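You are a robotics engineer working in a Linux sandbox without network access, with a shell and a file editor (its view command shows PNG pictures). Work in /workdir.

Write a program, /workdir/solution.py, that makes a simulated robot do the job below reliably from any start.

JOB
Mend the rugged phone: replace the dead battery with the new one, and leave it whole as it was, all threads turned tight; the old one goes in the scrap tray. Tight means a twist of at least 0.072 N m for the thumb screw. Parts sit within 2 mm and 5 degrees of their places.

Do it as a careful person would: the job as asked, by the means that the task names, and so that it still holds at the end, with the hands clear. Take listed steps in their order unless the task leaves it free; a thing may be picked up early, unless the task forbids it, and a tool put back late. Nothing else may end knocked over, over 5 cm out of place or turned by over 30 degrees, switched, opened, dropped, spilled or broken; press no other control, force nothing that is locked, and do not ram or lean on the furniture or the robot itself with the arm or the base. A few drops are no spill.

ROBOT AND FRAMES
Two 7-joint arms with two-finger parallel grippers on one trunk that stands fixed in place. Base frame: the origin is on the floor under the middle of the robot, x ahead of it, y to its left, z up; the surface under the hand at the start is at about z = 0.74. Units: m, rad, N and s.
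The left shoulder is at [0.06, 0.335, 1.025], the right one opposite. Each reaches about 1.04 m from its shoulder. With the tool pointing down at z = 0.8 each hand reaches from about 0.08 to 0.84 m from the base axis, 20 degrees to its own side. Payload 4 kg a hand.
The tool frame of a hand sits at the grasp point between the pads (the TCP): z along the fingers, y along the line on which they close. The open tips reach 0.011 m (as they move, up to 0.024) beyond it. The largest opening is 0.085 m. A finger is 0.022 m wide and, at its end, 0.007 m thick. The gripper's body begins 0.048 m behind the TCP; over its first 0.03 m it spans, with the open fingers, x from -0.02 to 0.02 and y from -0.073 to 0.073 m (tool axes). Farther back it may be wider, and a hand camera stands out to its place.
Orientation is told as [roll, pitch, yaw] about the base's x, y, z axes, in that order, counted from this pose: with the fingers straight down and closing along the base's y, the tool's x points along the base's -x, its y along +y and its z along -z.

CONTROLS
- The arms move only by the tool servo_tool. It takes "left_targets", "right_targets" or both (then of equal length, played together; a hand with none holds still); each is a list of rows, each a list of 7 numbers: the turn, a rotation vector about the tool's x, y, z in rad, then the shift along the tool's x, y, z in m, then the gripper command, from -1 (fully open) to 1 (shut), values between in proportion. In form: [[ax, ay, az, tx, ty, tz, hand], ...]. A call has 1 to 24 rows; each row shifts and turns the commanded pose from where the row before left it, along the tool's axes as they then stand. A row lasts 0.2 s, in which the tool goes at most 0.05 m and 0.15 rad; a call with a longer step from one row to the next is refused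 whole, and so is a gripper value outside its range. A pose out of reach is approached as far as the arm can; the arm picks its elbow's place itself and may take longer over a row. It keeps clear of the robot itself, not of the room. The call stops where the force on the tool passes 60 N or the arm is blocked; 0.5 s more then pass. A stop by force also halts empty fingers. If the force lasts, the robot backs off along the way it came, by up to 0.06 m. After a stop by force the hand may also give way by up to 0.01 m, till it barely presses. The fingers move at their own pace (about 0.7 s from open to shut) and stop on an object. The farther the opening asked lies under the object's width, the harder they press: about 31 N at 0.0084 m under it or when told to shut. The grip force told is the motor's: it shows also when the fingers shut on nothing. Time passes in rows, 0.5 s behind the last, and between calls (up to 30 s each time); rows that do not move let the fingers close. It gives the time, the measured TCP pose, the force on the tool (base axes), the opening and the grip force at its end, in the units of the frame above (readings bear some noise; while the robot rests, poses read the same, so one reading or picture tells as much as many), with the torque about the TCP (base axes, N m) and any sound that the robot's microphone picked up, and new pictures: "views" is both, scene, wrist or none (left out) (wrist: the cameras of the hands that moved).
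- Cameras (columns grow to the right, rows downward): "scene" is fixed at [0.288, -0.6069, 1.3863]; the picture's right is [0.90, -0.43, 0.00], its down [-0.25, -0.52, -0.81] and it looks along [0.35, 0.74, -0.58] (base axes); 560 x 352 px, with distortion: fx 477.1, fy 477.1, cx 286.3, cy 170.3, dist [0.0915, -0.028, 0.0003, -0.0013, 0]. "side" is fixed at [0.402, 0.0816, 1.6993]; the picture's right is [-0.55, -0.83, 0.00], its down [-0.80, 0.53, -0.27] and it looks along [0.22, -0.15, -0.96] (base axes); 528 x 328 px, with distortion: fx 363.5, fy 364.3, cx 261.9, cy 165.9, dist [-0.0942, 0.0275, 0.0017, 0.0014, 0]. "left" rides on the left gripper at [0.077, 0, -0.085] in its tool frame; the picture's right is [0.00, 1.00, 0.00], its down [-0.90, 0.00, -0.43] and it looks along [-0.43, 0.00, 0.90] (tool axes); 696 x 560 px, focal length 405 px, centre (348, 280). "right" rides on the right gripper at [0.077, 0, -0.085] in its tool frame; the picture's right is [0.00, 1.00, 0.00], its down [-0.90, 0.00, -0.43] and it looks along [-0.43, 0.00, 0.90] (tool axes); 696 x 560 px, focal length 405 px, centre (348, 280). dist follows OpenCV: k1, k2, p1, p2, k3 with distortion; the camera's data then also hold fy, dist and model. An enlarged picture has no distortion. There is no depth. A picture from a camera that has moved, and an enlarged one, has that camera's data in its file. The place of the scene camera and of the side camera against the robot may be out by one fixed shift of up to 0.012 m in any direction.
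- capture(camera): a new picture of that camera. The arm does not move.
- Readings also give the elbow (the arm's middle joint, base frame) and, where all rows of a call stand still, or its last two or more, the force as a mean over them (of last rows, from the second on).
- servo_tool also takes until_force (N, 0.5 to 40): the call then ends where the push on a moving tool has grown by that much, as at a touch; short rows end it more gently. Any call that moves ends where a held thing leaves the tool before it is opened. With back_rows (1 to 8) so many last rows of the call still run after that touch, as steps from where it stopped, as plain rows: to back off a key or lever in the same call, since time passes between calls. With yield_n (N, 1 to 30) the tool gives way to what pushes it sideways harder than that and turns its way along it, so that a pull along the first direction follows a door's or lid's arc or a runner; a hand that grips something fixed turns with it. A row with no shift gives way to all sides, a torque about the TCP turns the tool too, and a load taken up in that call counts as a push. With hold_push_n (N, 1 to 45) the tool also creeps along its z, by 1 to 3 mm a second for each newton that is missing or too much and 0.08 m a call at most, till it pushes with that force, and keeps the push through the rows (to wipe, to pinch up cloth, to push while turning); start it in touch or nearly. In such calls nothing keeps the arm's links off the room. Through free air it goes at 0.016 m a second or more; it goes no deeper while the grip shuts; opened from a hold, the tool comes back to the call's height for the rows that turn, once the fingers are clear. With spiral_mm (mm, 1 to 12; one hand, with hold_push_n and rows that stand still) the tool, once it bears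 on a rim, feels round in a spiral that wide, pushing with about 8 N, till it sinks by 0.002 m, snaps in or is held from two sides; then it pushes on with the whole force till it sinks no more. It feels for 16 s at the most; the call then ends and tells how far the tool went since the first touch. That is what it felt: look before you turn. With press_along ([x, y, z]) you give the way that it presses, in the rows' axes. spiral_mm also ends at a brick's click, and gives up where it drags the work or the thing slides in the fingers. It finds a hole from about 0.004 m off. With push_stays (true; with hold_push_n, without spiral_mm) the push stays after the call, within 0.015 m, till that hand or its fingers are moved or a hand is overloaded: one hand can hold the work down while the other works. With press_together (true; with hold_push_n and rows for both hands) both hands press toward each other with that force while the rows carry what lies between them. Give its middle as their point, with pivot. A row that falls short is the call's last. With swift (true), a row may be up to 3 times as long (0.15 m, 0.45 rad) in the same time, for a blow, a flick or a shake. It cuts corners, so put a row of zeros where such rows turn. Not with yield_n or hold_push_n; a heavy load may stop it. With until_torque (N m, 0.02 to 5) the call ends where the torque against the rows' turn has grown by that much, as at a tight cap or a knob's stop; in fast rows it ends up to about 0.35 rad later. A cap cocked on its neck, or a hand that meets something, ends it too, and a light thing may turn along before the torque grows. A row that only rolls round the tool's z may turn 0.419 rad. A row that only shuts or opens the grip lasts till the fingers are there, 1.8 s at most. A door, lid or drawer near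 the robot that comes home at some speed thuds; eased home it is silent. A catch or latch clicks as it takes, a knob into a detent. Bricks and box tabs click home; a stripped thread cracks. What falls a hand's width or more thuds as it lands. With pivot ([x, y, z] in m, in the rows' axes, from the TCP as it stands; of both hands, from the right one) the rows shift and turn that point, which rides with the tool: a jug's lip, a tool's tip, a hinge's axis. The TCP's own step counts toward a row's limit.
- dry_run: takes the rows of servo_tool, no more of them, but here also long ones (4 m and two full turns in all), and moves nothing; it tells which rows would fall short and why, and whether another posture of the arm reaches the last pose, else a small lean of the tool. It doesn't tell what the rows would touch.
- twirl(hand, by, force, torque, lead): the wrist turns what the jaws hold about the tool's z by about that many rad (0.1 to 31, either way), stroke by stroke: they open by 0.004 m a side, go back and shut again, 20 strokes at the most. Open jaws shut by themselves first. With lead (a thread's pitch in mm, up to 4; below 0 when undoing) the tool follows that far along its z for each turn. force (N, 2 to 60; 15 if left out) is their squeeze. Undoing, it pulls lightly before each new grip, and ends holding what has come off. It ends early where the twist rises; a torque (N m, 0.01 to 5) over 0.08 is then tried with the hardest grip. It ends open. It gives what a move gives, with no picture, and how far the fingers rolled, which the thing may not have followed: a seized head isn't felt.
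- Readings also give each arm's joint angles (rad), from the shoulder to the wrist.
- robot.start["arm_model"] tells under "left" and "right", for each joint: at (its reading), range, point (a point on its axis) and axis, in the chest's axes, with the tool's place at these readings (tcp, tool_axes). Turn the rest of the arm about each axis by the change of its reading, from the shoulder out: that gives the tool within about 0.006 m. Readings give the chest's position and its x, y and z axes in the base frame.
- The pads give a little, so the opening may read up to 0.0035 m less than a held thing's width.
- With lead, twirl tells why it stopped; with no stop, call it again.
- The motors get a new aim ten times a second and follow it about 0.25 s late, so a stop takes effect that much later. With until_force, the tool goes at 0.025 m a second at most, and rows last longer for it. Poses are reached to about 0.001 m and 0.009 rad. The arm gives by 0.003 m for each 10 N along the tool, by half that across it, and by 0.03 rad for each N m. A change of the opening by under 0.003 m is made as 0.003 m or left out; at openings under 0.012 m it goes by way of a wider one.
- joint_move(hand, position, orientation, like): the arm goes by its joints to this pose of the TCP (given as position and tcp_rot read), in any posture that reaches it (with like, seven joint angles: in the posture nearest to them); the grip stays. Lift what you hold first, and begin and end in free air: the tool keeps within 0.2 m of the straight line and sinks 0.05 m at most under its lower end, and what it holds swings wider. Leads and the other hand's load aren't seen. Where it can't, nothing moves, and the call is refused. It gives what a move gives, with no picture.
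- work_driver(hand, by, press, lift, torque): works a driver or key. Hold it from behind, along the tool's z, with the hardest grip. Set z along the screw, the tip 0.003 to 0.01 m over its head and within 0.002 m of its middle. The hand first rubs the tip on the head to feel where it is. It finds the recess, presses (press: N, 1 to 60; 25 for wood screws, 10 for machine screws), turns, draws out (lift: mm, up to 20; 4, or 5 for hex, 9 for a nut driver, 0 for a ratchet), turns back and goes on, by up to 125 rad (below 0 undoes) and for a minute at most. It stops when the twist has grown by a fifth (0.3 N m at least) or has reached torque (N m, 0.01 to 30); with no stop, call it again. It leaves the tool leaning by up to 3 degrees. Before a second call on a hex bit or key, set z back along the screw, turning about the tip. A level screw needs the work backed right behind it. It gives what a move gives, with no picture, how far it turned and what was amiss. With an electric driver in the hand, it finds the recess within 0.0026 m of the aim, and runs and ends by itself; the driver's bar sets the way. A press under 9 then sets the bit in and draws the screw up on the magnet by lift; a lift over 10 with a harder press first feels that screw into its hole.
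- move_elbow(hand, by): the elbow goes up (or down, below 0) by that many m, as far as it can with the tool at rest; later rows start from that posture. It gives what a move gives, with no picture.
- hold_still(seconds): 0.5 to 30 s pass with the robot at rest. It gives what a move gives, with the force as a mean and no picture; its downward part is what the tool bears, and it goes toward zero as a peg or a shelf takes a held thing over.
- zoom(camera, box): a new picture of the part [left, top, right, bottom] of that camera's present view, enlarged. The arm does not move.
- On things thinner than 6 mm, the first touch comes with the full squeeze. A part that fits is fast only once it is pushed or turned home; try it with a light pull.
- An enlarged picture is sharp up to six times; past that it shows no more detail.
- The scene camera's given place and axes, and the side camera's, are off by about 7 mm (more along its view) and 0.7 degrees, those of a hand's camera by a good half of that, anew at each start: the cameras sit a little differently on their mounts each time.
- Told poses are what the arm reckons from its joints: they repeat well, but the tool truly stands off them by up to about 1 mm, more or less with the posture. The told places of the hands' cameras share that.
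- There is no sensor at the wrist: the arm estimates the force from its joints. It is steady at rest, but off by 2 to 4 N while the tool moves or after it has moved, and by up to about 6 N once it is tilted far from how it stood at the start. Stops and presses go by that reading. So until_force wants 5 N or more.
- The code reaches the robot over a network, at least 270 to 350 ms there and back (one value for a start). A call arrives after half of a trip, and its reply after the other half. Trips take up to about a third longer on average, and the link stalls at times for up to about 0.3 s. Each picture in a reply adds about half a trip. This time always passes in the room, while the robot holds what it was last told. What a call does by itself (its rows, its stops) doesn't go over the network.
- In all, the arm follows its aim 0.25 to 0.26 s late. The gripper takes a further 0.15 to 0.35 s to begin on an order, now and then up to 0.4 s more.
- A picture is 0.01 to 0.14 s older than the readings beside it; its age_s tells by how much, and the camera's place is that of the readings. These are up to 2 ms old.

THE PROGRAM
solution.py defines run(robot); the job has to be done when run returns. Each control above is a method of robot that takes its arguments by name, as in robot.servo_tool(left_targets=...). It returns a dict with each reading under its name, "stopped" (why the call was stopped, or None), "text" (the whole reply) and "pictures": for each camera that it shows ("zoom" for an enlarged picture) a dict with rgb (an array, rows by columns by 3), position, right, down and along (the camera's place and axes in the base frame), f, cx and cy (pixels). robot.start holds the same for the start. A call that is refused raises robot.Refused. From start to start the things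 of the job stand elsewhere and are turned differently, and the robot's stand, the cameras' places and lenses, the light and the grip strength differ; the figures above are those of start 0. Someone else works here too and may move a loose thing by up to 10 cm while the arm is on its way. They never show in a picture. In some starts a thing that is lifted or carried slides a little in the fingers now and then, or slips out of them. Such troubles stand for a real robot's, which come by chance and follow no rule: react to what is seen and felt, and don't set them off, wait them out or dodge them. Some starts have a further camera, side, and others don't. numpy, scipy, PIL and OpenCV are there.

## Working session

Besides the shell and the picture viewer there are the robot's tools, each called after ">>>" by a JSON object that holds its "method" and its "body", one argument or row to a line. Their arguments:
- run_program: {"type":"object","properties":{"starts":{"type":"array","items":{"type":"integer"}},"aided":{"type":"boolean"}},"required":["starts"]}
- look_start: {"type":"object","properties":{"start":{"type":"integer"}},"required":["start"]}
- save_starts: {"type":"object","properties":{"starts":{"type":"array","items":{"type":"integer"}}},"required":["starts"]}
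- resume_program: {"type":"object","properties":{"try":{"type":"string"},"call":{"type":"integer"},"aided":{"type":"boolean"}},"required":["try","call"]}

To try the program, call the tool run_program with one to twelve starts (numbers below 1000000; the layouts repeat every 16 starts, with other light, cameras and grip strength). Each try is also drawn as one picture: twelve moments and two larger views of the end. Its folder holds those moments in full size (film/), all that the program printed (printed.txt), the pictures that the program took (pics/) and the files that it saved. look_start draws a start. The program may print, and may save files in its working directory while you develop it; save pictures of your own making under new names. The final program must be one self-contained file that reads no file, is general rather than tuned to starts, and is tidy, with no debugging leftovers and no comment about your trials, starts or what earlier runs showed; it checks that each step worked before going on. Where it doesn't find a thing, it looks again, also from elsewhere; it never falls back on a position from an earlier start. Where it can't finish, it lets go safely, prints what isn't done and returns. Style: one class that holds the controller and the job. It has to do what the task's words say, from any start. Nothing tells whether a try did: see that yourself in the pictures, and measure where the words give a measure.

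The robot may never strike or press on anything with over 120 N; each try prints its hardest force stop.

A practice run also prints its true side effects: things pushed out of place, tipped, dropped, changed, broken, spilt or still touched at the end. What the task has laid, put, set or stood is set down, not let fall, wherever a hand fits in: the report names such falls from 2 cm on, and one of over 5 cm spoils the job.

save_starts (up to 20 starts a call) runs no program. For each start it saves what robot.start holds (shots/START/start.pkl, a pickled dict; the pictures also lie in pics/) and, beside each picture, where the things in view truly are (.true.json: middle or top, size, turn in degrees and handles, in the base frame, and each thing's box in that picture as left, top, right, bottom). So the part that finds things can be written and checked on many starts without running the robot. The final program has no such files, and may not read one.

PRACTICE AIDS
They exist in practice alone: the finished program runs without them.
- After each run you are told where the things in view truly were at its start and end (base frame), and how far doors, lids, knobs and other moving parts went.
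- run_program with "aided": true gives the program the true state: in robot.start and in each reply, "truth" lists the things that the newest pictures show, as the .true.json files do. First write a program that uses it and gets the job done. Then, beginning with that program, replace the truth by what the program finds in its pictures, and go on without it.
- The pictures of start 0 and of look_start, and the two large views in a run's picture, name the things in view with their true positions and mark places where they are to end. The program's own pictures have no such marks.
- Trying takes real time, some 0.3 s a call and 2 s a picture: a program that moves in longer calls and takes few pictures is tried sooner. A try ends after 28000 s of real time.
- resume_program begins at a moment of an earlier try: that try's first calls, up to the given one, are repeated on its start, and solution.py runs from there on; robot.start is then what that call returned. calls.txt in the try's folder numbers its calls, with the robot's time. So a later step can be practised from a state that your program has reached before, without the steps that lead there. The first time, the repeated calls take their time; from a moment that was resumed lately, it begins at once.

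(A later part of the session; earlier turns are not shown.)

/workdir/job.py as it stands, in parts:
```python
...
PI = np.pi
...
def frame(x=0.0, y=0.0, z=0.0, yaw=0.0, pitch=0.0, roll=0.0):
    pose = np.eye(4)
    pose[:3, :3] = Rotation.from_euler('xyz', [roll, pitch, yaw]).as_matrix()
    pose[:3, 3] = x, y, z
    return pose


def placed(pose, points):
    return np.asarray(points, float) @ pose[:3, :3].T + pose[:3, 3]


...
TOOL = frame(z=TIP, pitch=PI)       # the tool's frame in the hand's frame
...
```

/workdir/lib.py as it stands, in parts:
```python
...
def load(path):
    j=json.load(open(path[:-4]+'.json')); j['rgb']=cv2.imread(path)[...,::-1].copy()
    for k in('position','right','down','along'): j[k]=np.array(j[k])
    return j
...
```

```bash
cd /workdir && ls runs/025_start1 && cut -c1-250 runs/025_start1/log.txt | awk 'NR<=62 || NR>=118'
```

```text
calls.txt
ck_cover.pkl
ck_survey.pkl
ck_undone.pkl
film
film.png
log.txt
pics
printed.txt
solution.py
  >survey()
      [1] l9  t=3.1 p=[0.3802, 0.2802, 1.0543] e=[0.2 0.2 0.3] r=[-0.002, -0.002, 2.103] F=[-1.1, 0.5, 1.3] Tz=-0.1 w=0.0 g=25.7 elb=[0.081, 0.3319, 1.4451] j7=0.888  
      [2] r7  t=5.4 p=[0.574, -0.0535, 0.9842] e=[-0.2  0.3  0.2] r=[-0.004, 0.0, 0.051] F=[-0.4, -1.8, -0.9] Tz=0.03 w=0.0851 g=0.0   
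      [3] capture
    spot(view, cover, [ 0.64  -0.05   0.769], 0.2000, 0.7743) = [[0.7107, (0.6170,-0.0230,0.7743)y0.0t0.0], [0.4403, (0.8350,-0.1190,0.7743)y-24.0t0.0], [0.1649, (0.8990,-0.1410,0.7743)y-18.0t0.0]] cpu1.6
    match(view, cover, (0.6170,-0.0230,0.7743)y0.0t0.0) = [(0.6170,-0.0227,0.7744)y0.5t0.0, 0.9624] cpu0.3
    recognise(view, cover, [ 0.64  -0.05   0.769], 0.2000, 0.7743, 0) = (0.6170,-0.0227,0.7744)y0.5t0.0 cpu1.9
    spot(view, mat, [ 0.617  -0.0227  0.7744], 0.3000, 0.7435) = [[0.7382, (0.6390,-0.2287,0.7435)y-90.0t0.0]] cpu3.0
      [4] r5  t=12.8 p=[0.5388, -0.0725, 0.9099] e=[-0.4  0.2  0.5] r=[0.0, -0.003, 0.002] F=[-0.2, 0.7, 0.2] Tz=-0.03 w=0.0851 g=0.2   
      [5] capture
      [6] r6  t=15.7 p=[0.6216, -0.0222, 0.8384] e=[-0.4 -0.1 -0.5] r=[0.0, -0.003, 0.002] F=[0.0, 0.1, 0.6] Tz=0.07 w=0.0851 g=0.1   
      [7] capture
      [8] r7  t=19.1 p=[0.6173, -0.0275, 0.838] e=[ 0.1  0.2 -0.2] r=[0.0, 0.002, -1.571] F=[-1.1, -0.4, 1.8] Tz=0.1 w=0.0851 g=0.0   
      [9] capture
      [10] r11  t=24.5 p=[0.6185, -0.0131, 0.8383] e=[-0.3  0.7  0.2] r=[-0.002, 0.0, 1.569] F=[0.0, -0.2, 0.9] Tz=-0.07 w=0.0851 g=0.0   
      [11] capture
      [12] r7  t=28.1 p=[0.6033, -0.0537, 0.8777] e=[ 0.2 -0.1  0.1] r=[-0.002, 0.003, 3.138] F=[-1.4, 1.0, -1.1] Tz=0.11 w=0.0851 g=0.0   
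      [13] capture
      [14] r5  t=30.7 p=[0.6153, -0.0205, 0.8385] e=[-0.3  0.1 -0.1] r=[0.0, -0.001, 3.138] F=[-1.9, -0.5, -0.5] Tz=0.13 w=0.0851 g=0.0   
      [15] capture
      [16] r4  t=33.7 p=[0.6211, -0.0207, 0.8092] e=[-0.3  0.3  0.3] r=[-0.002, -0.001, 3.138] F=[-0.8, -0.6, 0.3] Tz=0.03 w=0.0 g=19.2   
      [17] r12 {'until_force': 6} t=36.3 p=[0.6216, -0.0207, 0.799] e=[ 0.2  0.3 11.1] r=[0.0, -0.001, 3.138] F=[-1.1, -0.7, 2.6] Tz=0.09 w=0.0 g=19.6  stopped in row 9 (right hand): the force on the tool changed by as much as was asked; the commande
      [18] r7 {'until_force': 6} t=38.1 p=[0.6216, -0.0207, 0.799] e=[ 0.  -0.  11.1] r=[-0.002, -0.001, 3.138] F=[-1.8, -0.6, 1.7] Tz=0.1 w=0.0 g=18.6  stopped in row 5 (right hand): the force on the tool changed by as much as was asked; the command
    touch(0.7729) = 0.7750
      [19] r6  t=40.3 p=[0.6213, -0.0206, 0.8107] e=[-0.3  0.1 -0.3] r=[-0.002, -0.001, 3.138] F=[-0.2, -0.7, 0.1] Tz=-0.18 w=0.0 g=19.5   
    calibrate([view, view, view, view ..6], [(0.6181,-0.0215,0.7716)y0.4t0.7, (0.6175,-0.0221,0.7724)y0.5t0.7, (0.6188,-0.0195,0.7727)y0.5t0.4, (0.6196,-0.0236,0.7723)y0.5t0.4 ..6], 0.7750) = [[-0.0001  0.0036 -0.0012  0.0077  0.0028  0.0045], (0.619
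=== checkpoint survey call 19 t=40.3
    TRUTH back cover [0.619, -0.02, 0.769] -90.0 0 [0.764, 0.775]
    TRUTH thumb screw [0.56, -0.02, 0.775] -90.0 0 [0.766, 0.784]
    TRUTH thumb screw [0.678, -0.02, 0.775] -90.0 0 [0.766, 0.784]
    TRUTH rugged phone [0.628, -0.02, 0.762] -90.0 0 [0.752, 0.771]
  >undo_screws()
  >undo_screw(1, 6.2000)
  >reach_screw(1, 0.0000)
      [20] r7  t=43.2 p=[0.6777, -0.022, 0.8142] e=[-0.6 -0.6  0. ] r=[0.003, 0.002, -2.484] F=[-0.4, 0.7, -0.5] Tz=0.06 w=0.028 g=0.2   
      [21] r5 {'until_force': 8} t=45.0 p=[0.6779, -0.0213, 0.7998] e=[-0.4  0.1 -0.4] r=[0.003, 0.002, -2.484] F=[-1.1, 0.7, -0.2] Tz=0.19 w=0.028 g=0.1   
  >turn_screw([[ 0.6784 -0.0214  0.7762 -5.2806  0.    ], [ 0.6784 -0.0214  0.7762 -4.8816  0.    ], [ 0.6784 -0.0214  0.7762 -4.4826  0.    ], [ 0.6784 -0.0214  0.7762 -4.0836  0.    ] ..15])
      [22] r8  t=48.6 p=[0.6778, -0.0214, 0.8003] e=[-0.5 -0.   0.1] r=[0.0, -0.002, 1.004] F=[-0.9, 1.4, 0.2] Tz=0.07 w=0.028 g=0.0   
      [23] r1  t=50.1 p=[0.6776, -0.0212, 0.8003] e=[-0.7  0.2  0.1] r=[0.0, -0.002, 1.007] F=[-1.4, 0.4, 0.1] Tz=0.04 w=0.0157 g=16.9   
      [24] r14  t=56.2 p=[0.6775, -0.0212, 0.8009] e=[-0.8  0.2  0.1] r=[-0.002, 0.002, 0.313] F=[-3.5, 2.2, -0.5] Tz=0.12 w=0.0157 g=16.6   
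      [25] r1  t=57.6 p=[0.6784, -0.0217, 0.8009] e=[ 0.1 -0.3  0.1] r=[-0.002, 0.001, 0.306] F=[-1.1, -1.4, 1.5] Tz=0.09 w=0.0285 g=0.1   
    turn_screw([[ 0.6784 -0.0214  0.7762 -5.2806  0.    ], [ 0.6784 -0.0214  0.7762 -4.8816  0.    ], [ 0.6784 -0.0214  0.7762 -4.4826  0.    ], [ 0.6784 -0.0214  0.7762 -4.0836  0.    ] ..15]) = [5.5860, True]
  >turn_screw([[ 0.6784 -0.0214  0.7768 -5.2806  0.    ], [ 0.6784 -0.0214  0.7768 -4.8816  0.    ], [ 0.6784 -0.0214  0.7768 -4.4826  0.    ], [ 0.6784 -0.0214  0.7768 -4.0836  0.    ] ..15])
      [26] r15  t=63.9 p=[0.6775, -0.0215, 0.8005] e=[-0.8 -0.1 -0.3] r=[-0.002, 0.002, 1.005] F=[-0.9, -0.8, -0.9] Tz=0.19 w=0.0285 g=0.1   
      [27] r1  t=65.4 p=[0.6777, -0.0216, 0.8007] e=[-0.6 -0.2 -0.1] r=[-0.002, 0.002, 1.007] F=[-0.9, -0.6, -0.3] Tz=0.21 w=0.0157 g=19.2   
      [28] r14  t=71.4 p=[0.6772, -0.0211, 0.8012] e=[-1.1  0.3 -0.2] r=[-0.002, 0.002, 0.316] F=[-2.8, 1.7, 0.6] Tz=0.07 w=0.0152 g=18.9   
      [29] r1  t=73.0 p=[0.6782, -0.0217, 0.8013] e=[-0.1 -0.3 -0.1] r=[-0.002, 0.002, 0.309] F=[2.3, 1.2, -1.0] Tz=0.14 w=0.0285 g=0.0   
    turn_screw([[ 0.6784 -0.0214  0.7768 -5.2806  0.    ], [ 0.6784 -0.0214  0.7768 -4.8816  0.    ], [ 0.6784 -0.0214  0.7768 -4.4826  0.    ], [ 0.6784 -0.0214  0.7768 -4.0836  0.    ] ..15]) = [5.5860, True]
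  >turn_screw([[ 0.6784 -0.0214  0.7774 -5.2806  0.    ], [ 0.6784 -0.0214  0.7774 -4.8816  0.    ], [ 0.6784 -0.0214  0.7774 -4.4826  0.    ], [ 0.6784 -0.0214  0.7774 -4.0836  0.    ] ..15])
      [30] r15  t=79.3 p=[0.6782, -0.0214, 0.8007] e=[-0.1 -0.  -0.7] r=[-0.004, 0.0, 1.004] F=[-1.2, 1.5, -0.1] Tz=0.07 w=0.0285 g=0.1   
      [31] r1  t=80.9 p=[0.6781, -0.0209, 0.8011] e=[-0.2  0.5 -0.3] r=[-0.001, -0.002, 1.005] F=[-0.2, 1.6, -0.4] Tz=0.11 w=0.0152 g=17.9   
      [32] r14  t=87.1 p=[0.6775, -0.0208, 0.8019] e=[-0.8  0.6 -0.2] r=[0.0, 0.0, 0.316] F=[-3.0, 1.6, 0.3] Tz=0.06 w=0.0152 g=17.8   
      [33] r1  t=88.7 p=[0.6782, -0.0217, 0.802] e=[-0.1 -0.3 -0.1] r=[0.0, 0.0, 0.307] F=[0.1, -0.7, -1.6] Tz=0.01 w=0.0285 g=0.0   
    turn_screw([[ 0.6784 -0.0214  0.7774 -5.2806  0.    ], [ 0.6784 -0.0214  0.7774 -4.8816  0.    ], [ 0.6784 -0.0214  0.7774 -4.4826  0.    ], [ 0.6784 -0.0214  0.7774 -4.0836  0.    ] ..15]) = [5.5860, True]
  >turn_screw([[ 0.6784 -0.0214  0.7781 -5.2806  0.    ], [ 0.6784 -0.0214  0.7781 -4.8816  0.    ], [ 0.6784 -0.0214  0.7781 -4.4826  0.    ], [ 0.6784 -0.0214  0.7781 -4.0836  0.    ] ..15])
      [34] r15  t=95.0 p=[0.6779, -0.0218, 0.8022] e=[-0.4 -0.4  0.1] r=[-0.004, 0.001, 1.005] F=[-0.7, -0.4, -0.7] Tz=0.05 w=0.0285 g=0.0   
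      [35] r1  t=96.7 p=[0.6777, -0.0212, 0.8019] e=[-0.6  0.2 -0.2] r=[0.0, 0.004, 1.009] F=[-3.5, 1.3, -0.1] Tz=0.0 w=0.0157 g=16.2   
      [36] r14  t=103.0 p=[0.6767, -0.0209, 0.8027] e=[-1.6  0.5  0. ] r=[-0.002, 0.0, 0.318] F=[-1.7, 2.2, -0.4] Tz=0.02 w=0.0157 g=16.9   
      [37] r1  t=104.6 p=[0.6779, -0.0216, 0.8029] e=[-0.4 -0.2  0.2] r=[-0.001, 0.002, 0.309] F=[0.0, 0.2, -2.0] Tz=-0.03 w=0.0285 g=0.1   
    turn_screw([[ 0.6784 -0.0214  0.7781 -5.2806  0.    ], [ 0.6784 -0.0214  0.7781 -4.8816  0.    ], [ 0.6784 -0.0214  0.7781 -4.4826  0.    ], [ 0.6784 -0.0214  0.7781 -4.0836  0.    ] ..15]) = [5.5860, True]
  >turn_screw([[ 0.6784 -0.0214  0.7787 -5.2806  0.    ], [ 0.6784 -0.0214  0.7787 -4.8816  0.    ], [ 0.6784 -0.0214  0.7787 -4.4826  0.    ], [ 0.6784 -0.0214  0.7787 -4.0836  0.    ] ..15])
      [38] r15  t=110.9 p=[0.6776, -0.0214, 0.8024] e=[-0.7 -0.  -0.3] r=[-0.003, 0.002, 1.002] F=[-0.6, -0.4, -1.2] Tz=0.22 w=0.0285 g=0.0   
      [76] r1  t=246.4 p=[0.5602, -0.0222, 0.8038] e=[ 0.1 -0.5 -0.1] r=[0.0, -0.003, 0.398] F=[0.4, -0.4, -0.1] Tz=-0.1 w=0.0285 g=0.1   
    turn_screw([[ 0.5602 -0.0217  0.7793 -5.1904  0.    ], [ 0.5602 -0.0217  0.7793 -4.7914  0.    ], [ 0.5602 -0.0217  0.7793 -4.3924  0.    ], [ 0.5602 -0.0217  0.7793 -3.9934  0.    ] ..15]) = [5.5860, True]
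  >turn_screw([[ 0.5602 -0.0217  0.7798 -5.1904  0.    ], [ 0.5602 -0.0217  0.7798 -4.7914  0.    ], [ 0.5602 -0.0217  0.7798 -4.3924  0.    ], [ 0.5602 -0.0217  0.7798 -3.9934  0.    ] ..15])
      [77] r15  t=252.1 p=[0.5599, -0.0227, 0.8033] e=[-0.2 -1.  -0.6] r=[-0.004, 0.0, 1.098] F=[0.3, -0.2, -1.2] Tz=0.2 w=0.0285 g=0.0   
      [78] r1  t=253.8 p=[0.5599, -0.0225, 0.8033] e=[-0.2 -0.8 -0.6] r=[-0.002, 0.0, 1.1] F=[0.4, -0.1, -1.1] Tz=0.2 w=0.0152 g=16.7   
      [79] r14  t=259.3 p=[0.5594, -0.0214, 0.8044] e=[-0.7  0.3  0. ] r=[-0.002, -0.004, 0.407] F=[-4.0, 0.9, 0.2] Tz=0.0 w=0.0152 g=16.7   
      [80] r1  t=260.8 p=[0.5604, -0.0222, 0.8044] e=[ 0.3 -0.5  0. ] r=[-0.002, -0.003, 0.398] F=[-1.2, -0.4, -0.6] Tz=0.04 w=0.0285 g=0.1   
    turn_screw([[ 0.5602 -0.0217  0.7798 -5.1904  0.    ], [ 0.5602 -0.0217  0.7798 -4.7914  0.    ], [ 0.5602 -0.0217  0.7798 -4.3924  0.    ], [ 0.5602 -0.0217  0.7798 -3.9934  0.    ] ..15]) = [5.5860, True]
      [81] r5  t=262.7 p=[0.5597, -0.0222, 0.8182] e=[-0.4 -0.5 -0.3] r=[-0.002, -0.003, 0.398] F=[-0.7, 0.6, -2.0] Tz=0.02 w=0.0285 g=0.0   
      [82] capture
=== checkpoint undone call 82 t=262.7
    TRUTH back cover [0.619, -0.021, 0.769] -90.0 0 [0.764, 0.775]
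    TRUTH thumb screw [0.561, -0.021, 0.778] -23.0 0 [0.769, 0.787]
    TRUTH thumb screw [0.678, -0.021, 0.778] -18.0 0 [0.769, 0.787]
    TRUTH rugged phone [0.628, -0.021, 0.762] -90.0 0 [0.752, 0.771]
  >remove(cover)
  >choose_spots(cover)
      [83] r10  t=266.3 p=[0.402, -0.1872, 0.9145] e=[-0.2 -0.4 -0.7] r=[-0.004, 0.0, -0.038] F=[-1.0, -2.9, 0.2] Tz=-0.01 w=0.0851 g=0.0   
      [84] capture
    free_spots(view, [ 0.449  -0.1887  0.7402], 0.1700, 0.7402, [0.1600, 0.1100], table, 3) = [[ 0.445  -0.1887  0.7402], [ 0.425  -0.0947  0.7402], [ 0.417  -0.2827  0.7402]] cpu0.3
  >find(cover)
  >measure(cover, (0.6193,-0.0215,0.7750)y0.1t0.0)
      [85] r11  t=271.2 p=[0.6135, -0.0216, 0.84] e=[-0.2 -0.   0. ] r=[0.005, 0.0, -3.138] F=[-1.4, -0.1, -0.5] Tz=0.05 w=0.0851 g=0.1   
      [86] capture
    match(view, cover, (0.6193,-0.0215,0.7750)y0.1t0.0) = [(0.6196,-0.0221,0.7750)y0.2t0.0, 0.9586] cpu0.3
    measure(cover, (0.6193,-0.0215,0.7750)y0.1t0.0) = (0.6196,-0.0221,0.7750)y0.2t0.0
    find(cover) = (0.6196,-0.0221,0.7750)y0.2t0.0
  >take(cover, (0.6196,-0.0221,0.7750)y0.2t0.0, -3.1416)
      [87] r4  t=273.7 p=[0.6193, -0.0223, 0.7984] e=[-0.3 -0.2 -0.4] r=[0.005, 0.0, -3.138] F=[-0.7, 1.2, 0.1] Tz=-0.12 w=0.0672 g=0.0   
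      [88] r15 {'until_force': 6} t=276.7 p=[0.6199, -0.0223, 0.787] e=[ 0.3 -0.2 15.1] r=[0.002, 0.0, -3.137] F=[0.1, -0.3, -0.2] Tz=-0.03 w=0.0672 g=0.1  stopped in row 10 (right hand): the force on the tool changed by as much as was asked; the com
      [89] r10 {'until_force': 6} t=278.7 p=[0.6199, -0.0221, 0.7869] e=[ 0.   0.2 15. ] r=[0.0, 0.0, -3.137] F=[0.9, 0.3, 0.6] Tz=-0.01 w=0.0672 g=0.2  stopped in row 5 (right hand): the force on the tool changed by as much as was asked; the command
    touch(0.7569) = 0.7629
      [90] r3  t=280.2 p=[0.6195, -0.0227, 0.7894] e=[-0.1 -0.6 -0.4] r=[0.002, 0.002, -3.138] F=[-0.3, 0.1, 0.0] Tz=-0.13 w=0.0672 g=0.1   
      [91] r1  t=282.2 p=[0.6192, -0.0214, 0.7898] e=[-0.4  0.7  0. ] r=[-0.004, 0.002, -3.136] F=[0.0, 2.7, -0.1] Tz=-0.17 w=0.0579 g=31.5   
      [92] capture
    see_load() = [(-0.0000,0.0012,0.0092)y179.9t0.3, 0.9286]
      [93] r6  t=284.9 p=[0.6192, -0.0231, 0.7971] e=[-0.4 -1.  -0.7] r=[0.0, 0.002, -3.137] F=[-0.3, -0.8, -0.2] Tz=-0.05 w=0.0579 g=31.4   
    take(cover, (0.6196,-0.0221,0.7750)y0.2t0.0, -3.1416) = True
  >put_down()
      [94] r12  t=288.2 p=[0.444, -0.1881, 0.8119] e=[-0.8 -0.7 -0.8] r=[0.0, 0.002, -3.137] F=[0.3, -0.4, -0.4] Tz=-0.06 w=0.0579 g=31.1   
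      [95] r2  t=289.5 p=[0.4444, -0.1886, 0.7794] e=[-0.5 -1.2 -0.5] r=[-0.002, 0.002, -3.137] F=[0.5, -2.1, 0.0] Tz=-0.02 w=0.0579 g=31.5   
      [96] r13 {'until_force': 6} t=292.6 p=[0.4449, -0.1878, 0.766] e=[-0.  -0.4  9.1] r=[-0.002, 0.002, -3.137] F=[-0.5, -1.0, 0.8] Tz=0.09 w=0.0579 g=31.7  stopped in row 11 (right hand): the force on the tool changed by as much as was asked; the 
    touch(0.7419) = 0.7420
  >release()
      [97] r2  t=294.4 p=[0.4449, -0.1878, 0.766] e=[0. 0. 0.] r=[-0.002, 0.002, -3.137] F=[-0.2, -1.0, 0.4] Tz=0.09 w=0.0659 g=0.0   
      [98] r5  t=296.3 p=[0.444, -0.1881, 0.7779] e=[-0.9 -0.3 -0.1] r=[-0.002, 0.002, -3.137] F=[-0.8, 0.2, 0.4] Tz=-0.08 w=0.0659 g=0.1   
  >find(cover)
  >measure(cover, (0.4450,-0.1890,0.7512)y0.2t0.1)
      [99] r7  t=298.6 p=[0.4387, -0.1892, 0.8163] e=[-0.7 -0.2  0.1] r=[-0.002, 0.002, -3.138] F=[-0.3, 0.7, 0.6] Tz=0.09 w=0.0848 g=0.0   
      [100] capture
    match(view, cover, (0.4450,-0.1890,0.7512)y0.2t0.1) = [(0.4451,-0.1893,0.7508)y0.2t0.0, 0.9492] cpu0.2
    measure(cover, (0.4450,-0.1890,0.7512)y0.2t0.1) = (0.4451,-0.1893,0.7508)y0.2t0.0
    find(cover) = (0.4451,-0.1893,0.7508)y0.2t0.0
      [101] capture
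=== checkpoint cover call 101 t=298.6
    TRUTH back cover [0.445, -0.188, 0.745] -90.0 0 [0.74, 0.751]
    TRUTH thumb screw [0.386, -0.187, 0.751] -23.0 0 [0.742, 0.76]
    TRUTH thumb screw [0.504, -0.187, 0.751] -18.0 0 [0.742, 0.76]
    TRUTH rugged phone [0.628, -0.021, 0.762] -90.0 0 [0.752, 0.771]
  >measure_phone(-3.1416)
      [102] r10  t=302.9 p=[0.6133, -0.0214, 0.8342] e=[-0.4  0.1 -0.5] r=[0.002, 0.002, -3.138] F=[-0.4, 0.1, 0.0] Tz=-0.04 w=0.0848 g=0.0   
      [103] capture
    measure_phone(-3.1416) = view
  >remove(bracket)
  >choose_spots(bracket)
      [104] r10  t=307.3 p=[0.5925, -0.2183, 0.9188] e=[-0.7  0.2 -0.4] r=[0.0, 0.002, -0.216] F=[-1.2, -0.8, -1.4] Tz=0.0 w=0.0848 g=0.1   
      [105] capture
    free_spots(view, [ 0.639  -0.2287  0.7442], 0.1700, 0.7442, [0.0700, 0.0700], blue, 3) = [[ 0.639  -0.2667  0.7442], [ 0.699  -0.2547  0.7442], [ 0.579  -0.2547  0.7442]] cpu0.2
  >hold_phone()
      [106] l20  t=312.7 p=[0.5352, 0.0531, 0.853] e=[-29.5  31.   53.8] r=[-0.031, 0.99, 2.072] F=[-0.3, -0.4, -0.1] Tz=0.0 w=0.0 g=25.9 elb=[0.3841, 0.538, 1.1942] j7=1.417 stopped in row 18 (left hand): the arm was blocked; the commanded pose is n
```

```bash
cd /workdir && cut -c1-250 runs/025_start4/log.txt | awk 'NR<=48'; echo ...; tail -n 32 runs/025_start4/log.txt | cut -c1-250
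```

```text
  >survey()
      [1] l9  t=2.6 p=[0.38, 0.2798, 1.0537] e=[ 0.  -0.2 -0.3] r=[0.004, 0.002, 2.101] F=[2.4, 0.6, 1.4] Tz=0.13 w=0.0 g=33.6 elb=[0.0829, 0.3378, 1.4449] j7=0.873  
      [2] r9  t=5.4 p=[0.5741, -0.053, 0.9834] e=[-0.1  0.7 -0.6] r=[-0.004, 0.0, 0.059] F=[0.3, -0.7, 0.3] Tz=-0.02 w=0.0852 g=0.1   
      [3] capture
    spot(view, cover, [ 0.64  -0.05   0.769], 0.2000, 0.7743) = [[0.6989, (0.7170,-0.0630,0.7743)y0.0t0.0], [0.1991, (0.9050,-0.1570,0.7743)y0.0t0.0], [0.0614, (0.8990,0.1810,0.7743)y0.0t0.0]] cpu1.7
    match(view, cover, (0.7170,-0.0630,0.7743)y0.0t0.0) = [(0.7168,-0.0640,0.7760)y0.5t0.0, 0.9492] cpu0.3
    recognise(view, cover, [ 0.64  -0.05   0.769], 0.2000, 0.7743, 0) = (0.7168,-0.0640,0.7760)y0.5t0.0 cpu2.0
    spot(view, mat, [ 0.7168 -0.064   0.776 ], 0.3000, 0.7435) = [[0.5842, (0.7368,-0.2700,0.7435)y-90.0t0.0]] cpu2.8
      [4] r6  t=12.9 p=[0.6398, -0.1145, 0.9107] e=[ 0.7 -0.5 -0.3] r=[0.0, 0.002, -0.002] F=[0.4, 0.9, 0.3] Tz=-0.35 w=0.0852 g=0.2   
      [5] capture
      [6] r6  t=15.8 p=[0.7124, -0.069, 0.8423] e=[-0.2  0.1 -0.1] r=[0.0, 0.002, 0.0] F=[-0.1, 1.0, 0.4] Tz=-0.02 w=0.0852 g=0.0   
      [7] capture
      [8] r7  t=19.4 p=[0.7139, -0.0737, 0.842] e=[-0.3 -0.7  0. ] r=[0.0, -0.002, -1.569] F=[1.2, 0.8, -0.1] Tz=0.2 w=0.0852 g=0.0   
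      [9] capture
      [10] r11  t=24.8 p=[0.7124, -0.0683, 0.8416] e=[ 0.3 -0.4 -0.4] r=[-0.001, 0.0, 1.572] F=[0.2, 0.5, 0.2] Tz=-0.2 w=0.0852 g=0.1   
      [11] capture
      [12] r7  t=28.3 p=[0.7085, -0.0997, 0.8819] e=[ 0.1 -0.7  0. ] r=[-0.002, 0.001, 3.141] F=[0.0, -0.1, 0.1] Tz=0.02 w=0.0852 g=0.0   
      [13] capture
      [14] r4  t=30.7 p=[0.7152, -0.0764, 0.8423] e=[-0.2 -0.3 -0.2] r=[-0.002, 0.001, 3.141] F=[0.2, 0.7, -0.3] Tz=0.04 w=0.0852 g=0.0   
      [15] capture
      [16] r4  t=33.2 p=[0.7271, -0.0734, 0.8126] e=[-0.5 -0.5 -0.7] r=[0.0, 0.042, 3.14] F=[1.2, 0.3, -1.0] Tz=-0.18 w=0.0 g=30.5   
      [17] r12 {'until_force': 6} t=36.3 p=[0.7277, -0.0733, 0.7998] e=[ 0.1 -0.4  7. ] r=[0.0, 0.042, 3.14] F=[-0.3, -0.5, 0.4] Tz=-0.12 w=0.0 g=30.6  stopped in row 11 (right hand): the force on the tool changed by as much as was asked; the command
    touch(0.7778) = 0.7758
      [18] r5  t=38.2 p=[0.7276, -0.0732, 0.8117] e=[-0.1  0.1 -0.1] r=[0.0, 0.043, 3.14] F=[1.4, 0.3, -0.8] Tz=-0.18 w=0.0 g=31.1   
    calibrate([view, view, view, view ..6], [(0.7172,-0.0649,0.7768)y0.5t0.4, (0.7179,-0.0660,0.7769)y0.6t0.5, (0.7214,-0.0695,0.7769)y0.5t0.1, (0.7250,-0.0690,0.7767)y0.6t0.5 ..6], 0.7754) = [[ 0.0134  0.0029  0.0047  0.0109 -0.0708 -0.0083], (0.723
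=== checkpoint survey call 18 t=38.2
    TRUTH back cover [0.719, -0.07, 0.769] -90.0 0 [0.764, 0.775]
    TRUTH thumb screw [0.66, -0.07, 0.775] -90.0 0 [0.766, 0.784]
    TRUTH thumb screw [0.778, -0.07, 0.775] -90.0 0 [0.766, 0.784]
    TRUTH rugged phone [0.728, -0.07, 0.762] -90.0 0 [0.752, 0.771]
  >undo_screws()
  >undo_screw(1, 6.2000)
  >reach_screw(1, 0.0000)
      [19] r7  t=41.1 p=[0.7771, -0.0747, 0.8166] e=[-0.2  0.4 -0.4] r=[0.002, 0.445, -2.754] F=[1.4, -0.5, -0.2] Tz=0.03 w=0.0281 g=0.0   
      [20] r5 {'until_force': 8} t=43.0 p=[0.7773, -0.0751, 0.8029] e=[ 0.  -0.  -0.1] r=[0.002, 0.445, -2.754] F=[1.6, -0.4, 0.7] Tz=-0.04 w=0.0281 g=0.0   
  >turn_screw([[ 0.7863 -0.076   0.7814 -3.7851  0.45  ], [ 0.7867 -0.0754  0.7814 -3.6381  0.45  ], [ 0.787  -0.0747  0.7814 -3.4911  0.45  ], [ 0.7872 -0.074   0.7814 -3.3441  0.45  ] ..15])
      [21] r5  t=45.1 p=[0.7778, -0.0691, 0.8031] e=[-0.2  0.6  0.1] r=[0.004, 0.447, 2.501] F=[1.5, -0.4, -1.1] Tz=-0.37 w=0.0281 g=0.1   
      [22] r1  t=46.8 p=[0.7778, -0.0691, 0.8029] e=[-0.2  0.6 -0.1] r=[0.004, 0.447, 2.503] F=[1.2, -0.6, -0.8] Tz=-0.31 w=0.0151 g=23.3   
      [23] r14  t=50.6 p=[0.7778, -0.0696, 0.8044] e=[-3.6  8.8  1.1] r=[-0.009, 0.459, -1.719] F=[-4.6, 7.4, 1.2] Tz=0.08 w=0.0151 g=22.3   
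      [24] r1  t=52.5 p=[0.778, -0.0692, 0.8041] e=[-3.4  9.2  0.8] r=[-0.007, 0.459, -1.719] F=[1.0, 0.3, -0.4] Tz=0.13 w=0.0281 g=0.0   
    turn_screw([[ 0.7863 -0.076   0.7814 -3.7851  0.45  ], [ 0.7867 -0.0754  0.7814 -3.6381  0.45  ], [ 0.787  -0.0747  0.7814 -3.4911  0.45  ], [ 0.7872 -0.074   0.7814 -3.3441  0.45  ] ..15]) = [2.0580, True]
  >turn_screw([[ 0.7863 -0.076   0.7816 -3.7851  0.45  ], [ 0.7867 -0.0754  0.7816 -3.6381  0.45  ], [ 0.787  -0.0747  0.7816 -3.4911  0.45  ], [ 0.7872 -0.074   0.7816 -3.3441  0.45  ] ..15])
      [25] r9  t=56.0 p=[0.7779, -0.0695, 0.8035] e=[-0.   0.2  0.3] r=[-0.002, 0.446, 2.498] F=[0.2, -0.4, 0.5] Tz=0.03 w=0.0281 g=0.1   
      [26] r1  t=57.5 p=[0.7779, -0.0697, 0.8037] e=[-0.   0.   0.5] r=[0.0, 0.446, 2.5] F=[-0.2, -0.4, 0.5] Tz=0.06 w=0.0156 g=22.6   
      [27] r14  t=61.1 p=[0.7775, -0.0692, 0.8045] e=[-3.9  9.2  1.1] r=[-0.005, 0.457, -1.719] F=[-3.2, 7.9, 2.9] Tz=0.12 w=0.0156 g=21.9   
      [28] r1  t=63.3 p=[0.7774, -0.0692, 0.8043] e=[-4.   9.2  0.9] r=[-0.005, 0.459, -1.714] F=[0.8, 0.4, -0.3] Tz=0.14 w=0.0283 g=0.0   
    turn_screw([[ 0.7863 -0.076   0.7816 -3.7851  0.45  ], [ 0.7867 -0.0754  0.7816 -3.6381  0.45  ], [ 0.787  -0.0747  0.7816 -3.4911  0.45  ], [ 0.7872 -0.074   0.7816 -3.3441  0.45  ] ..15]) = [2.0580, True]
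  >turn_screw([[ 0.7863 -0.076   0.7818 -3.7851  0.45  ], [ 0.7867 -0.0754  0.7818 -3.6381  0.45  ], [ 0.787  -0.0747  0.7818 -3.4911  0.45  ], [ 0.7872 -0.074   0.7818 -3.3441  0.45  ] ..15])
...
  >turn_screw([[ 0.6641 -0.0714  0.7802 -5.3385  0.    ], [ 0.6641 -0.0714  0.7802 -4.9395  0.    ], [ 0.6641 -0.0714  0.7802 -4.5405  0.    ], [ 0.6641 -0.0714  0.7802 -4.1415  0.    ] ..15])
      [124] r15  t=358.4 p=[0.6642, -0.0723, 0.8041] e=[ 0.  -0.9 -0.2] r=[-0.002, 0.002, 0.955] F=[0.4, -0.2, -0.2] Tz=-0.04 w=0.0281 g=0.1   
      [125] r1  t=360.5 p=[0.6612, -0.069, 0.8043] e=[-3.   2.4  0. ] r=[0.005, 0.002, 0.953] F=[-4.3, 2.9, 0.5] Tz=-0.02 w=0.0156 g=22.2   
      [126] r14  t=366.3 p=[0.6614, -0.0695, 0.8048] e=[-2.8  1.9  0. ] r=[0.0, 0.007, 0.262] F=[-5.8, 2.5, 0.6] Tz=0.01 w=0.0156 g=22.4   
      [127] r1  t=368.2 p=[0.6614, -0.0695, 0.8048] e=[-2.8  1.9  0. ] r=[0.0, 0.007, 0.262] F=[-1.0, 0.6, 0.2] Tz=0.02 w=0.0283 g=0.0   
    turn_screw([[ 0.6641 -0.0714  0.7802 -5.3385  0.    ], [ 0.6641 -0.0714  0.7802 -4.9395  0.    ], [ 0.6641 -0.0714  0.7802 -4.5405  0.    ], [ 0.6641 -0.0714  0.7802 -4.1415  0.    ] ..15]) = [5.5860, True]
      [128] r5  t=370.1 p=[0.6646, -0.0724, 0.8185] e=[ 0.4 -1.  -0.3] r=[-0.007, 0.002, 0.253] F=[1.4, 0.9, 0.1] Tz=-0.04 w=0.0283 g=0.2   
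      [129] capture
=== checkpoint undone call 129 t=370.1
    TRUTH back cover [0.72, -0.071, 0.769] -90.0 0 [0.764, 0.775]
    TRUTH thumb screw [0.661, -0.071, 0.778] -44.0 0 [0.769, 0.787]
    TRUTH thumb screw [0.779, -0.07, 0.778] 122.0 0 [0.769, 0.787]
    TRUTH rugged phone [0.729, -0.07, 0.762] -90.0 0 [0.752, 0.771]
  >remove(cover)
  >choose_spots(cover)
      [130] r10  t=373.6 p=[0.5019, -0.2227, 0.9156] e=[ 1.  -1.5  0. ] r=[-0.003, 0.002, -0.18] F=[1.2, 1.2, 0.0] Tz=0.04 w=0.0848 g=0.0   
      [131] capture
    free_spots(view, [ 0.5468 -0.23    0.7406], 0.1700, 0.7406, [0.1600, 0.1100], table, 3) = [[ 0.5468 -0.23    0.7406], [ 0.5408 -0.136   0.7406], [ 0.5128 -0.324   0.7406]] cpu0.5
  >find(cover)
  >measure(cover, (0.7232,-0.0722,0.7754)y-0.8t0.0)
      [132] r11  t=378.7 p=[0.715, -0.0735, 0.8401] e=[ 0.3 -0.3 -0.3] r=[0.004, -0.003, 3.135] F=[0.5, -0.1, -0.1] Tz=-0.02 w=0.0848 g=0.1   
      [133] capture
    match(view, cover, (0.7232,-0.0722,0.7754)y-0.8t0.0) = [(0.7241,-0.0757,0.7758)y-1.7t0.0, 0.6917] cpu0.3
    measure(cover, (0.7232,-0.0722,0.7754)y-0.8t0.0) = (0.7241,-0.0757,0.7758)y-1.7t0.0
    find(cover) = (0.7241,-0.0757,0.7758)y-1.7t0.0
  >take(cover, (0.7241,-0.0757,0.7758)y-1.7t0.0, -3.1416)
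      [134] r4  t=381.6 p=[0.724, -0.0759, 0.7997] e=[ 0.4 -0.2 -0.2] r=[0.002, 0.017, 3.117] F=[-0.3, 0.6, -1.0] Tz=-0.03 w=0.0668 g=0.0   
      [135] r15 {'until_force': 6} t=384.1 p=[0.724, -0.076, 0.7922] e=[ 0.3 -0.3 19.3] r=[-0.007, 0.019, 3.118] F=[1.6, 0.6, 1.0] Tz=-0.14 w=0.0668 g=0.6  stopped in row 8 (right hand): the force on the tool changed by as much as was asked; the comm
      [136] r12 {'until_force': 6} t=385.9 p=[0.724, -0.0755, 0.7925] e=[-0.1  0.3 19.6] r=[0.003, 0.021, 3.119] F=[0.4, 1.2, 2.4] Tz=0.03 w=0.0668 g=0.6  stopped in row 5 (right hand): the force on the tool changed by as much as was asked; the comma
    touch(0.7579) = 0.7685
      [137] r6  t=388.1 p=[0.7241, -0.0759, 0.804] e=[ 0.1 -0.4 -0.5] r=[0.007, 0.021, 3.119] F=[0.3, 0.8, -0.9] Tz=0.04 w=0.0668 g=0.0   
    take(cover, (0.7241,-0.0757,0.7758)y-1.7t0.0, -3.1416) = False
```

```bash
cd /workdir && nproc && grep -n "commanded pose" -m2 runs/025_start1/calls.txt | cut -c1-400; head -c 900 runs/025_start1/calls.txt; python3 - <<'EOF'
import pickle,numpy as np
s=pickle.load(open('shots/0/start.pkl','rb'))
m=s['arm_model']['left']
print(type(m), m.keys() if hasattr(m,'keys') else len(m))
for k,v in m.items(): print(k,v)
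EOF
cat geo.py | head -50
```

```text
2
1 3.1 s servo_tool
2 5.4 s servo_tool
3 5.8 s capture
4 12.8 s servo_tool
5 13.2 s capture
6 15.7 s servo_tool
7 16.1 s capture
8 19.1 s servo_tool
9 19.5 s capture
10 24.5 s servo_tool
11 24.9 s capture
12 28.1 s servo_tool
13 28.4 s capture
14 30.7 s servo_tool
15 31.2 s capture
16 33.7 s servo_tool
17 36.3 s servo_tool
18 38.1 s servo_tool
19 40.3 s servo_tool
20 43.2 s servo_tool
21 45.0 s servo_tool
22 48.6 s servo_tool
23 50.1 s servo_tool
24 56.2 s servo_tool
25 57.6 s servo_tool
26 63.9 s servo_tool
27 65.4 s servo_tool
28 71.4 s servo_tool
29 73.0 s servo_tool
30 79.3 s servo_tool
31 80.9 s servo_tool
32 87.1 s servo_tool
33 88.7 s servo_tool
34 95.0 s servo_tool
35 96.7 s servo_tool
36 103.0 s servo_tool
37 104.6 s servo_tool
38 110.9 s servo_tool
39 112.9 s servo_tool
40 119.0 s servo_tool
41 120.5 s servo_tool
42 126.9 s servo_tool
43 129.1 s servo_tool
44 135.1 s servo_tool
<class 'dict'> dict_keys(['at', 'range', 'point', 'axis', 'slides', 'tcp', 'tool_axes'])
at [-0.06091, 0.51679, -0.68068, 1.30882, 0.31957, 1.42506, 2.54085]
range [[-3.05433, 3.05433], [-2.19911, 2.19911], [-3.05433, 3.05433], [0.03491, 2.53073], [-3.05433, 3.05433], [-2.04204, 2.04204], [-3.05433, 3.05433]]
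point [[0.06, 0.33, -0.1284], [0.0597, 0.3354, 0.0], [0.163, 0.348, 0.1829], [0.2636, 0.3492, 0.3678], [0.4305, 0.2275, 0.3394], [0.5169, 0.1681, 0.324], [0.5167, 0.168, 0.1566]]
axis [[0.0, 0.0, -1.0], [-0.0608, 0.9982, 0.0], [0.4931, 0.03, 0.8694], [0.4989, 0.809, -0.3109], [0.8161, -0.5593, -0.1456], [0.5653, 0.8249, 0.0], [-0.0003, 0.0002, -1.0]]
slides [False, False, False, False, False, False, False]
tcp [0.5167, 0.168, 0.0145]
tool_axes [[-1.0, 0.0, 0.0003], [0.0, 1.0, 0.0002], [-0.0003, 0.0002, -1.0]]
from vis import *
fx=np.load('fix0.npy')
L=lambda r,ns:[loadv(f'runs/{r}/pics/{n}_right.png',fx) for n in ns]
def fitshape(V,make,q0,tone,sign,name,reach=(4,3,2,2)):
    q=np.array(q0,float)
    for rc in reach:
        obs=[]
        P,N=make(q)
        for v in V:
            img=v.rgb.astype(np.float32)@np.array(tone,np.float32)
            e,n,b=measure(v,img,P,N,np.eye(3),np.zeros(3),rc,sign); obs.append((e,n,b>0.3*np.median(b)))
        def res(q):
            P,N=make(q); return np.concatenate([((v.proj(P[ok])-e[ok])*n[ok]).sum(1) for v,(e,n,ok) in zip(V,obs)]+[(q-q0)/np.array([.003]*(len(q)))*0.1])
        q=least_squares(res,q,loss='soft_l1',f_scale=0.3,x_scale=1e-3).x
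    print(name,(q*1e3).round(2),'rms',res(q).std().round(2)); return q
def R(l,w):
    P0,N0=rect(0,0,l,w,0,step=0.001,trim=0.0012)
    def make(q):
        P=P0*[q[3]/l,q[4]/w,1]; Z=rz(q[5]*17.45); return P@Z.T+q[:3],N0@Z.T
    return make
def C(q): return circ(q[0],q[1],q[3],q[2])
V=L('015_start0',(194,198,201,205))
h1=fitshape(V,C,[0.730,-0.0194,0.769,0.0023],(0,0,1),-1,'far hole')
h0=fitshape(V,C,[0.6116,-0.0198,0.769,0.0023],(0,0,1),-1,'near hole')
print('centre',(h0+h1)/2*1e3,(h1-h0)*1e3)
fitshape(V,R(.106,.0464),[0.671,-0.0196,0.769,.106,.0464,0],(0,0,1),-1,'bay',(2,2,2))
fitshape(V,R(.012,.054),[0.6588,-0.0196,0.7695,.012,.054,0],(.5,.5,0),1,'bracket')
fitshape(V,R(.036,.015),[0.6988,-0.0196,0.7695,.036,.015,0],(1,0,0),1,'connector',(2,2,2))
fitshape(V,R(.0105,.034),[0.6465,-0.020,0.764,.0105,.034,0],(1,-1,0),1,'dead label')
V=L('021_start0',(313,317,320,287))
h1=fitshape(V,C,[0.731,-0.0194,0.769,0.0023],(0,0,1),-1,'far hole')
h0=fitshape(V,C,[0.6126,-0.0198,0.769,0.0023],(0,0,1),-1,'near hole')
print('centre',(h0+h1)/2*1e3,(h1-h0)*1e3)
fitshape(V,R(.106,.0464),[0.6715,-0.0203,0.769,.106,.0464,0],(0,0,1),-1,'bay',(2,2,2))
fitshape(V,R(.011,.016),[0.713,-0.0203,0.764,.011,.016,0],(1,0,0),1,'socket')
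fitshape(V,R(.0055,.0105),[0.713,-0.0203,0.764,.0055,.0105,0],(1,0,0),-1,'socket hole')
fitshape(V,R(.054,.043),[0.6635,-0.0203,0.757,.054,.043,0],(0,0,1),1,'floor')
V=views('016_start0'); V=[v.fix(fx) for v in V[10:13]]+L('021_start0',(323,))
save([v.ortho((0.684,-0.166),0.751,(0.04,0.035),0.00017) for v in V])
V=[v.fix(fx) for v in views('016_start0')[4:8]]
fitshape(V,R(.134,.058),[0.6703,-0.0197,0.774,.134,.058,0],(1,0,-1),1,'cover')
fitshape(V,R(.004,.04),[0.6703,-0.0197,0.775,.004,.04,0],(1,0,0),-1,'stripe')
```

```bash
cd /workdir && cat > ik.py <<'EOF'
import pickle,numpy as np
from job import *
np.set_printoptions(precision=2,suppress=True,linewidth=170)
s=pickle.load(open('shots/0/start.pkl','rb')); m=s['arm_model']['left']
at=np.array(m['at']); P=np.array(m['point']); A=np.array(m['axis']); A/=np.linalg.norm(A,axis=1,keepdims=True); rng=np.array(m['range'])
def fk(q):
    T=np.eye(4); pts=[]
    for i in range(7):
        pts.append(placed(T,P[i])+[0,0,1.025])
        R=Rotation.from_rotvec(A[i]*(q[i]-at[i])).as_matrix(); S=np.eye(4); S[:3,:3]=R; S[:3,3]=P[i]-R@P[i]; T=T@S
    E=np.eye(4); E[:3,:3]=np.array(m['tool_axes']).T; E[:3,3]=m['tcp']; E=T@E; E[2,3]+=1.025
    return E,pts
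def ik(stance,like,j3=None):
    G=frame(*stance)@TOOL
    def r(q):
        E,_=fk(q); return np.r_[(E[:3,3]-G[:3,3])*30,Rotation.from_matrix(G[:3,:3].T@E[:3,:3]).as_rotvec()*10,0.01*(q-like),0 if j3 is None else q[2]-j3]
    q=least_squares(r,like).x; return q,fk(q)[1][3]
if __name__=='__main__':
  for hd in (120,135,150):
    for c in [(0.619,-0.12),(0.619,0.03),(0.719,-0.07),(0.669,0.03)]:
        st=np.array([c[0]-0.047,c[1]+0.031,0.78,np.radians(hd),PI/3])
        for j3 in (0,):
            print(hd,c,*ik(st,np.array([0.5,0.8,0,2,0.5,-0.9,-0.5]),j3))
  for hd in (135,150):
    for p in [(0.5,0.15,0.92),(0.5,0.2,0.95)]:
        print('rest',hd,*ik(np.array([*p,np.radians(hd),PI/3]),np.array([0.5,0.8,0,2,0.5,-0.9,-0.5]),0))
        print('   up',hd,*ik(np.array([0.38,0.25,1.03,np.radians(hd),0]),np.array([0.5,0.2,0,2,0.,1.3,0.5]),0))
EOF
python3 ik.py
```

```text
120 (0.619, -0.12) [ 0.43  0.99  0.    1.98  0.69 -0.91 -0.13] [0.38 0.19 1.26]
120 (0.619, 0.03) [ 0.05  0.98  0.    2.1   1.03 -1.01 -0.06] [0.41 0.32 1.26]
120 (0.719, -0.07) [ 0.25  1.04  0.    1.71  1.04 -0.81 -0.39] [0.41 0.25 1.24]
120 (0.669, 0.03) [ 0.04  0.99  0.    1.94  1.12 -0.94 -0.22] [0.41 0.32 1.25]
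135 (0.619, -0.12) [ 0.61  0.98  0.    2.08  0.19 -0.96 -0.02] [0.35 0.14 1.26]
135 (0.619, 0.03) [ 0.2   0.98  0.    2.27  0.55 -1.14  0.07] [0.4  0.26 1.26]
135 (0.719, -0.07) [ 0.38  1.01  0.    1.86  0.49 -0.8  -0.15] [0.39 0.2  1.25]
135 (0.669, 0.03) [ 0.18  0.98  0.    2.12  0.63 -1.01 -0.03] [0.4  0.27 1.26]
150 (0.619, -0.12) [ 0.81  0.98  0.    2.07 -0.3  -0.96  0.03] [0.31 0.08 1.26]
150 (0.619, 0.03) [ 0.44  0.99  0.    2.35  0.08 -1.25  0.02] [0.38 0.18 1.25]
150 (0.719, -0.07) [ 0.55  1.    0.    1.91 -0.03 -0.82  0.01] [0.36 0.15 1.25]
150 (0.669, 0.03) [ 0.38  0.98  0.    2.21  0.14 -1.09  0.01] [0.39 0.21 1.26]
rest 135 [-0.11  0.48  0.    2.52  0.96 -0.96 -0.13] [0.25 0.36 1.4 ]
   up 135 [ 0.24  0.06  0.    1.77 -0.    1.31  0.54] [0.09 0.33 1.44]
rest 135 [-0.31  0.37  0.    2.46  1.28 -0.93 -0.34] [0.2  0.38 1.42]
   up 135 [ 0.24  0.06  0.    1.77 -0.    1.31  0.54] [0.09 0.33 1.44]
rest 150 [ 0.18  0.46  0.    2.66  0.35 -1.03 -0.01] [0.25 0.3  1.4 ]
   up 150 [ 0.24  0.06  0.    1.77 -0.    1.31  0.28] [0.09 0.33 1.44]
rest 150 [-0.08  0.31  0.    2.63  0.69 -0.89 -0.14] [0.19 0.35 1.43]
   up 150 [ 0.24  0.06  0.    1.77 -0.    1.31  0.28] [0.09 0.33 1.44]
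```

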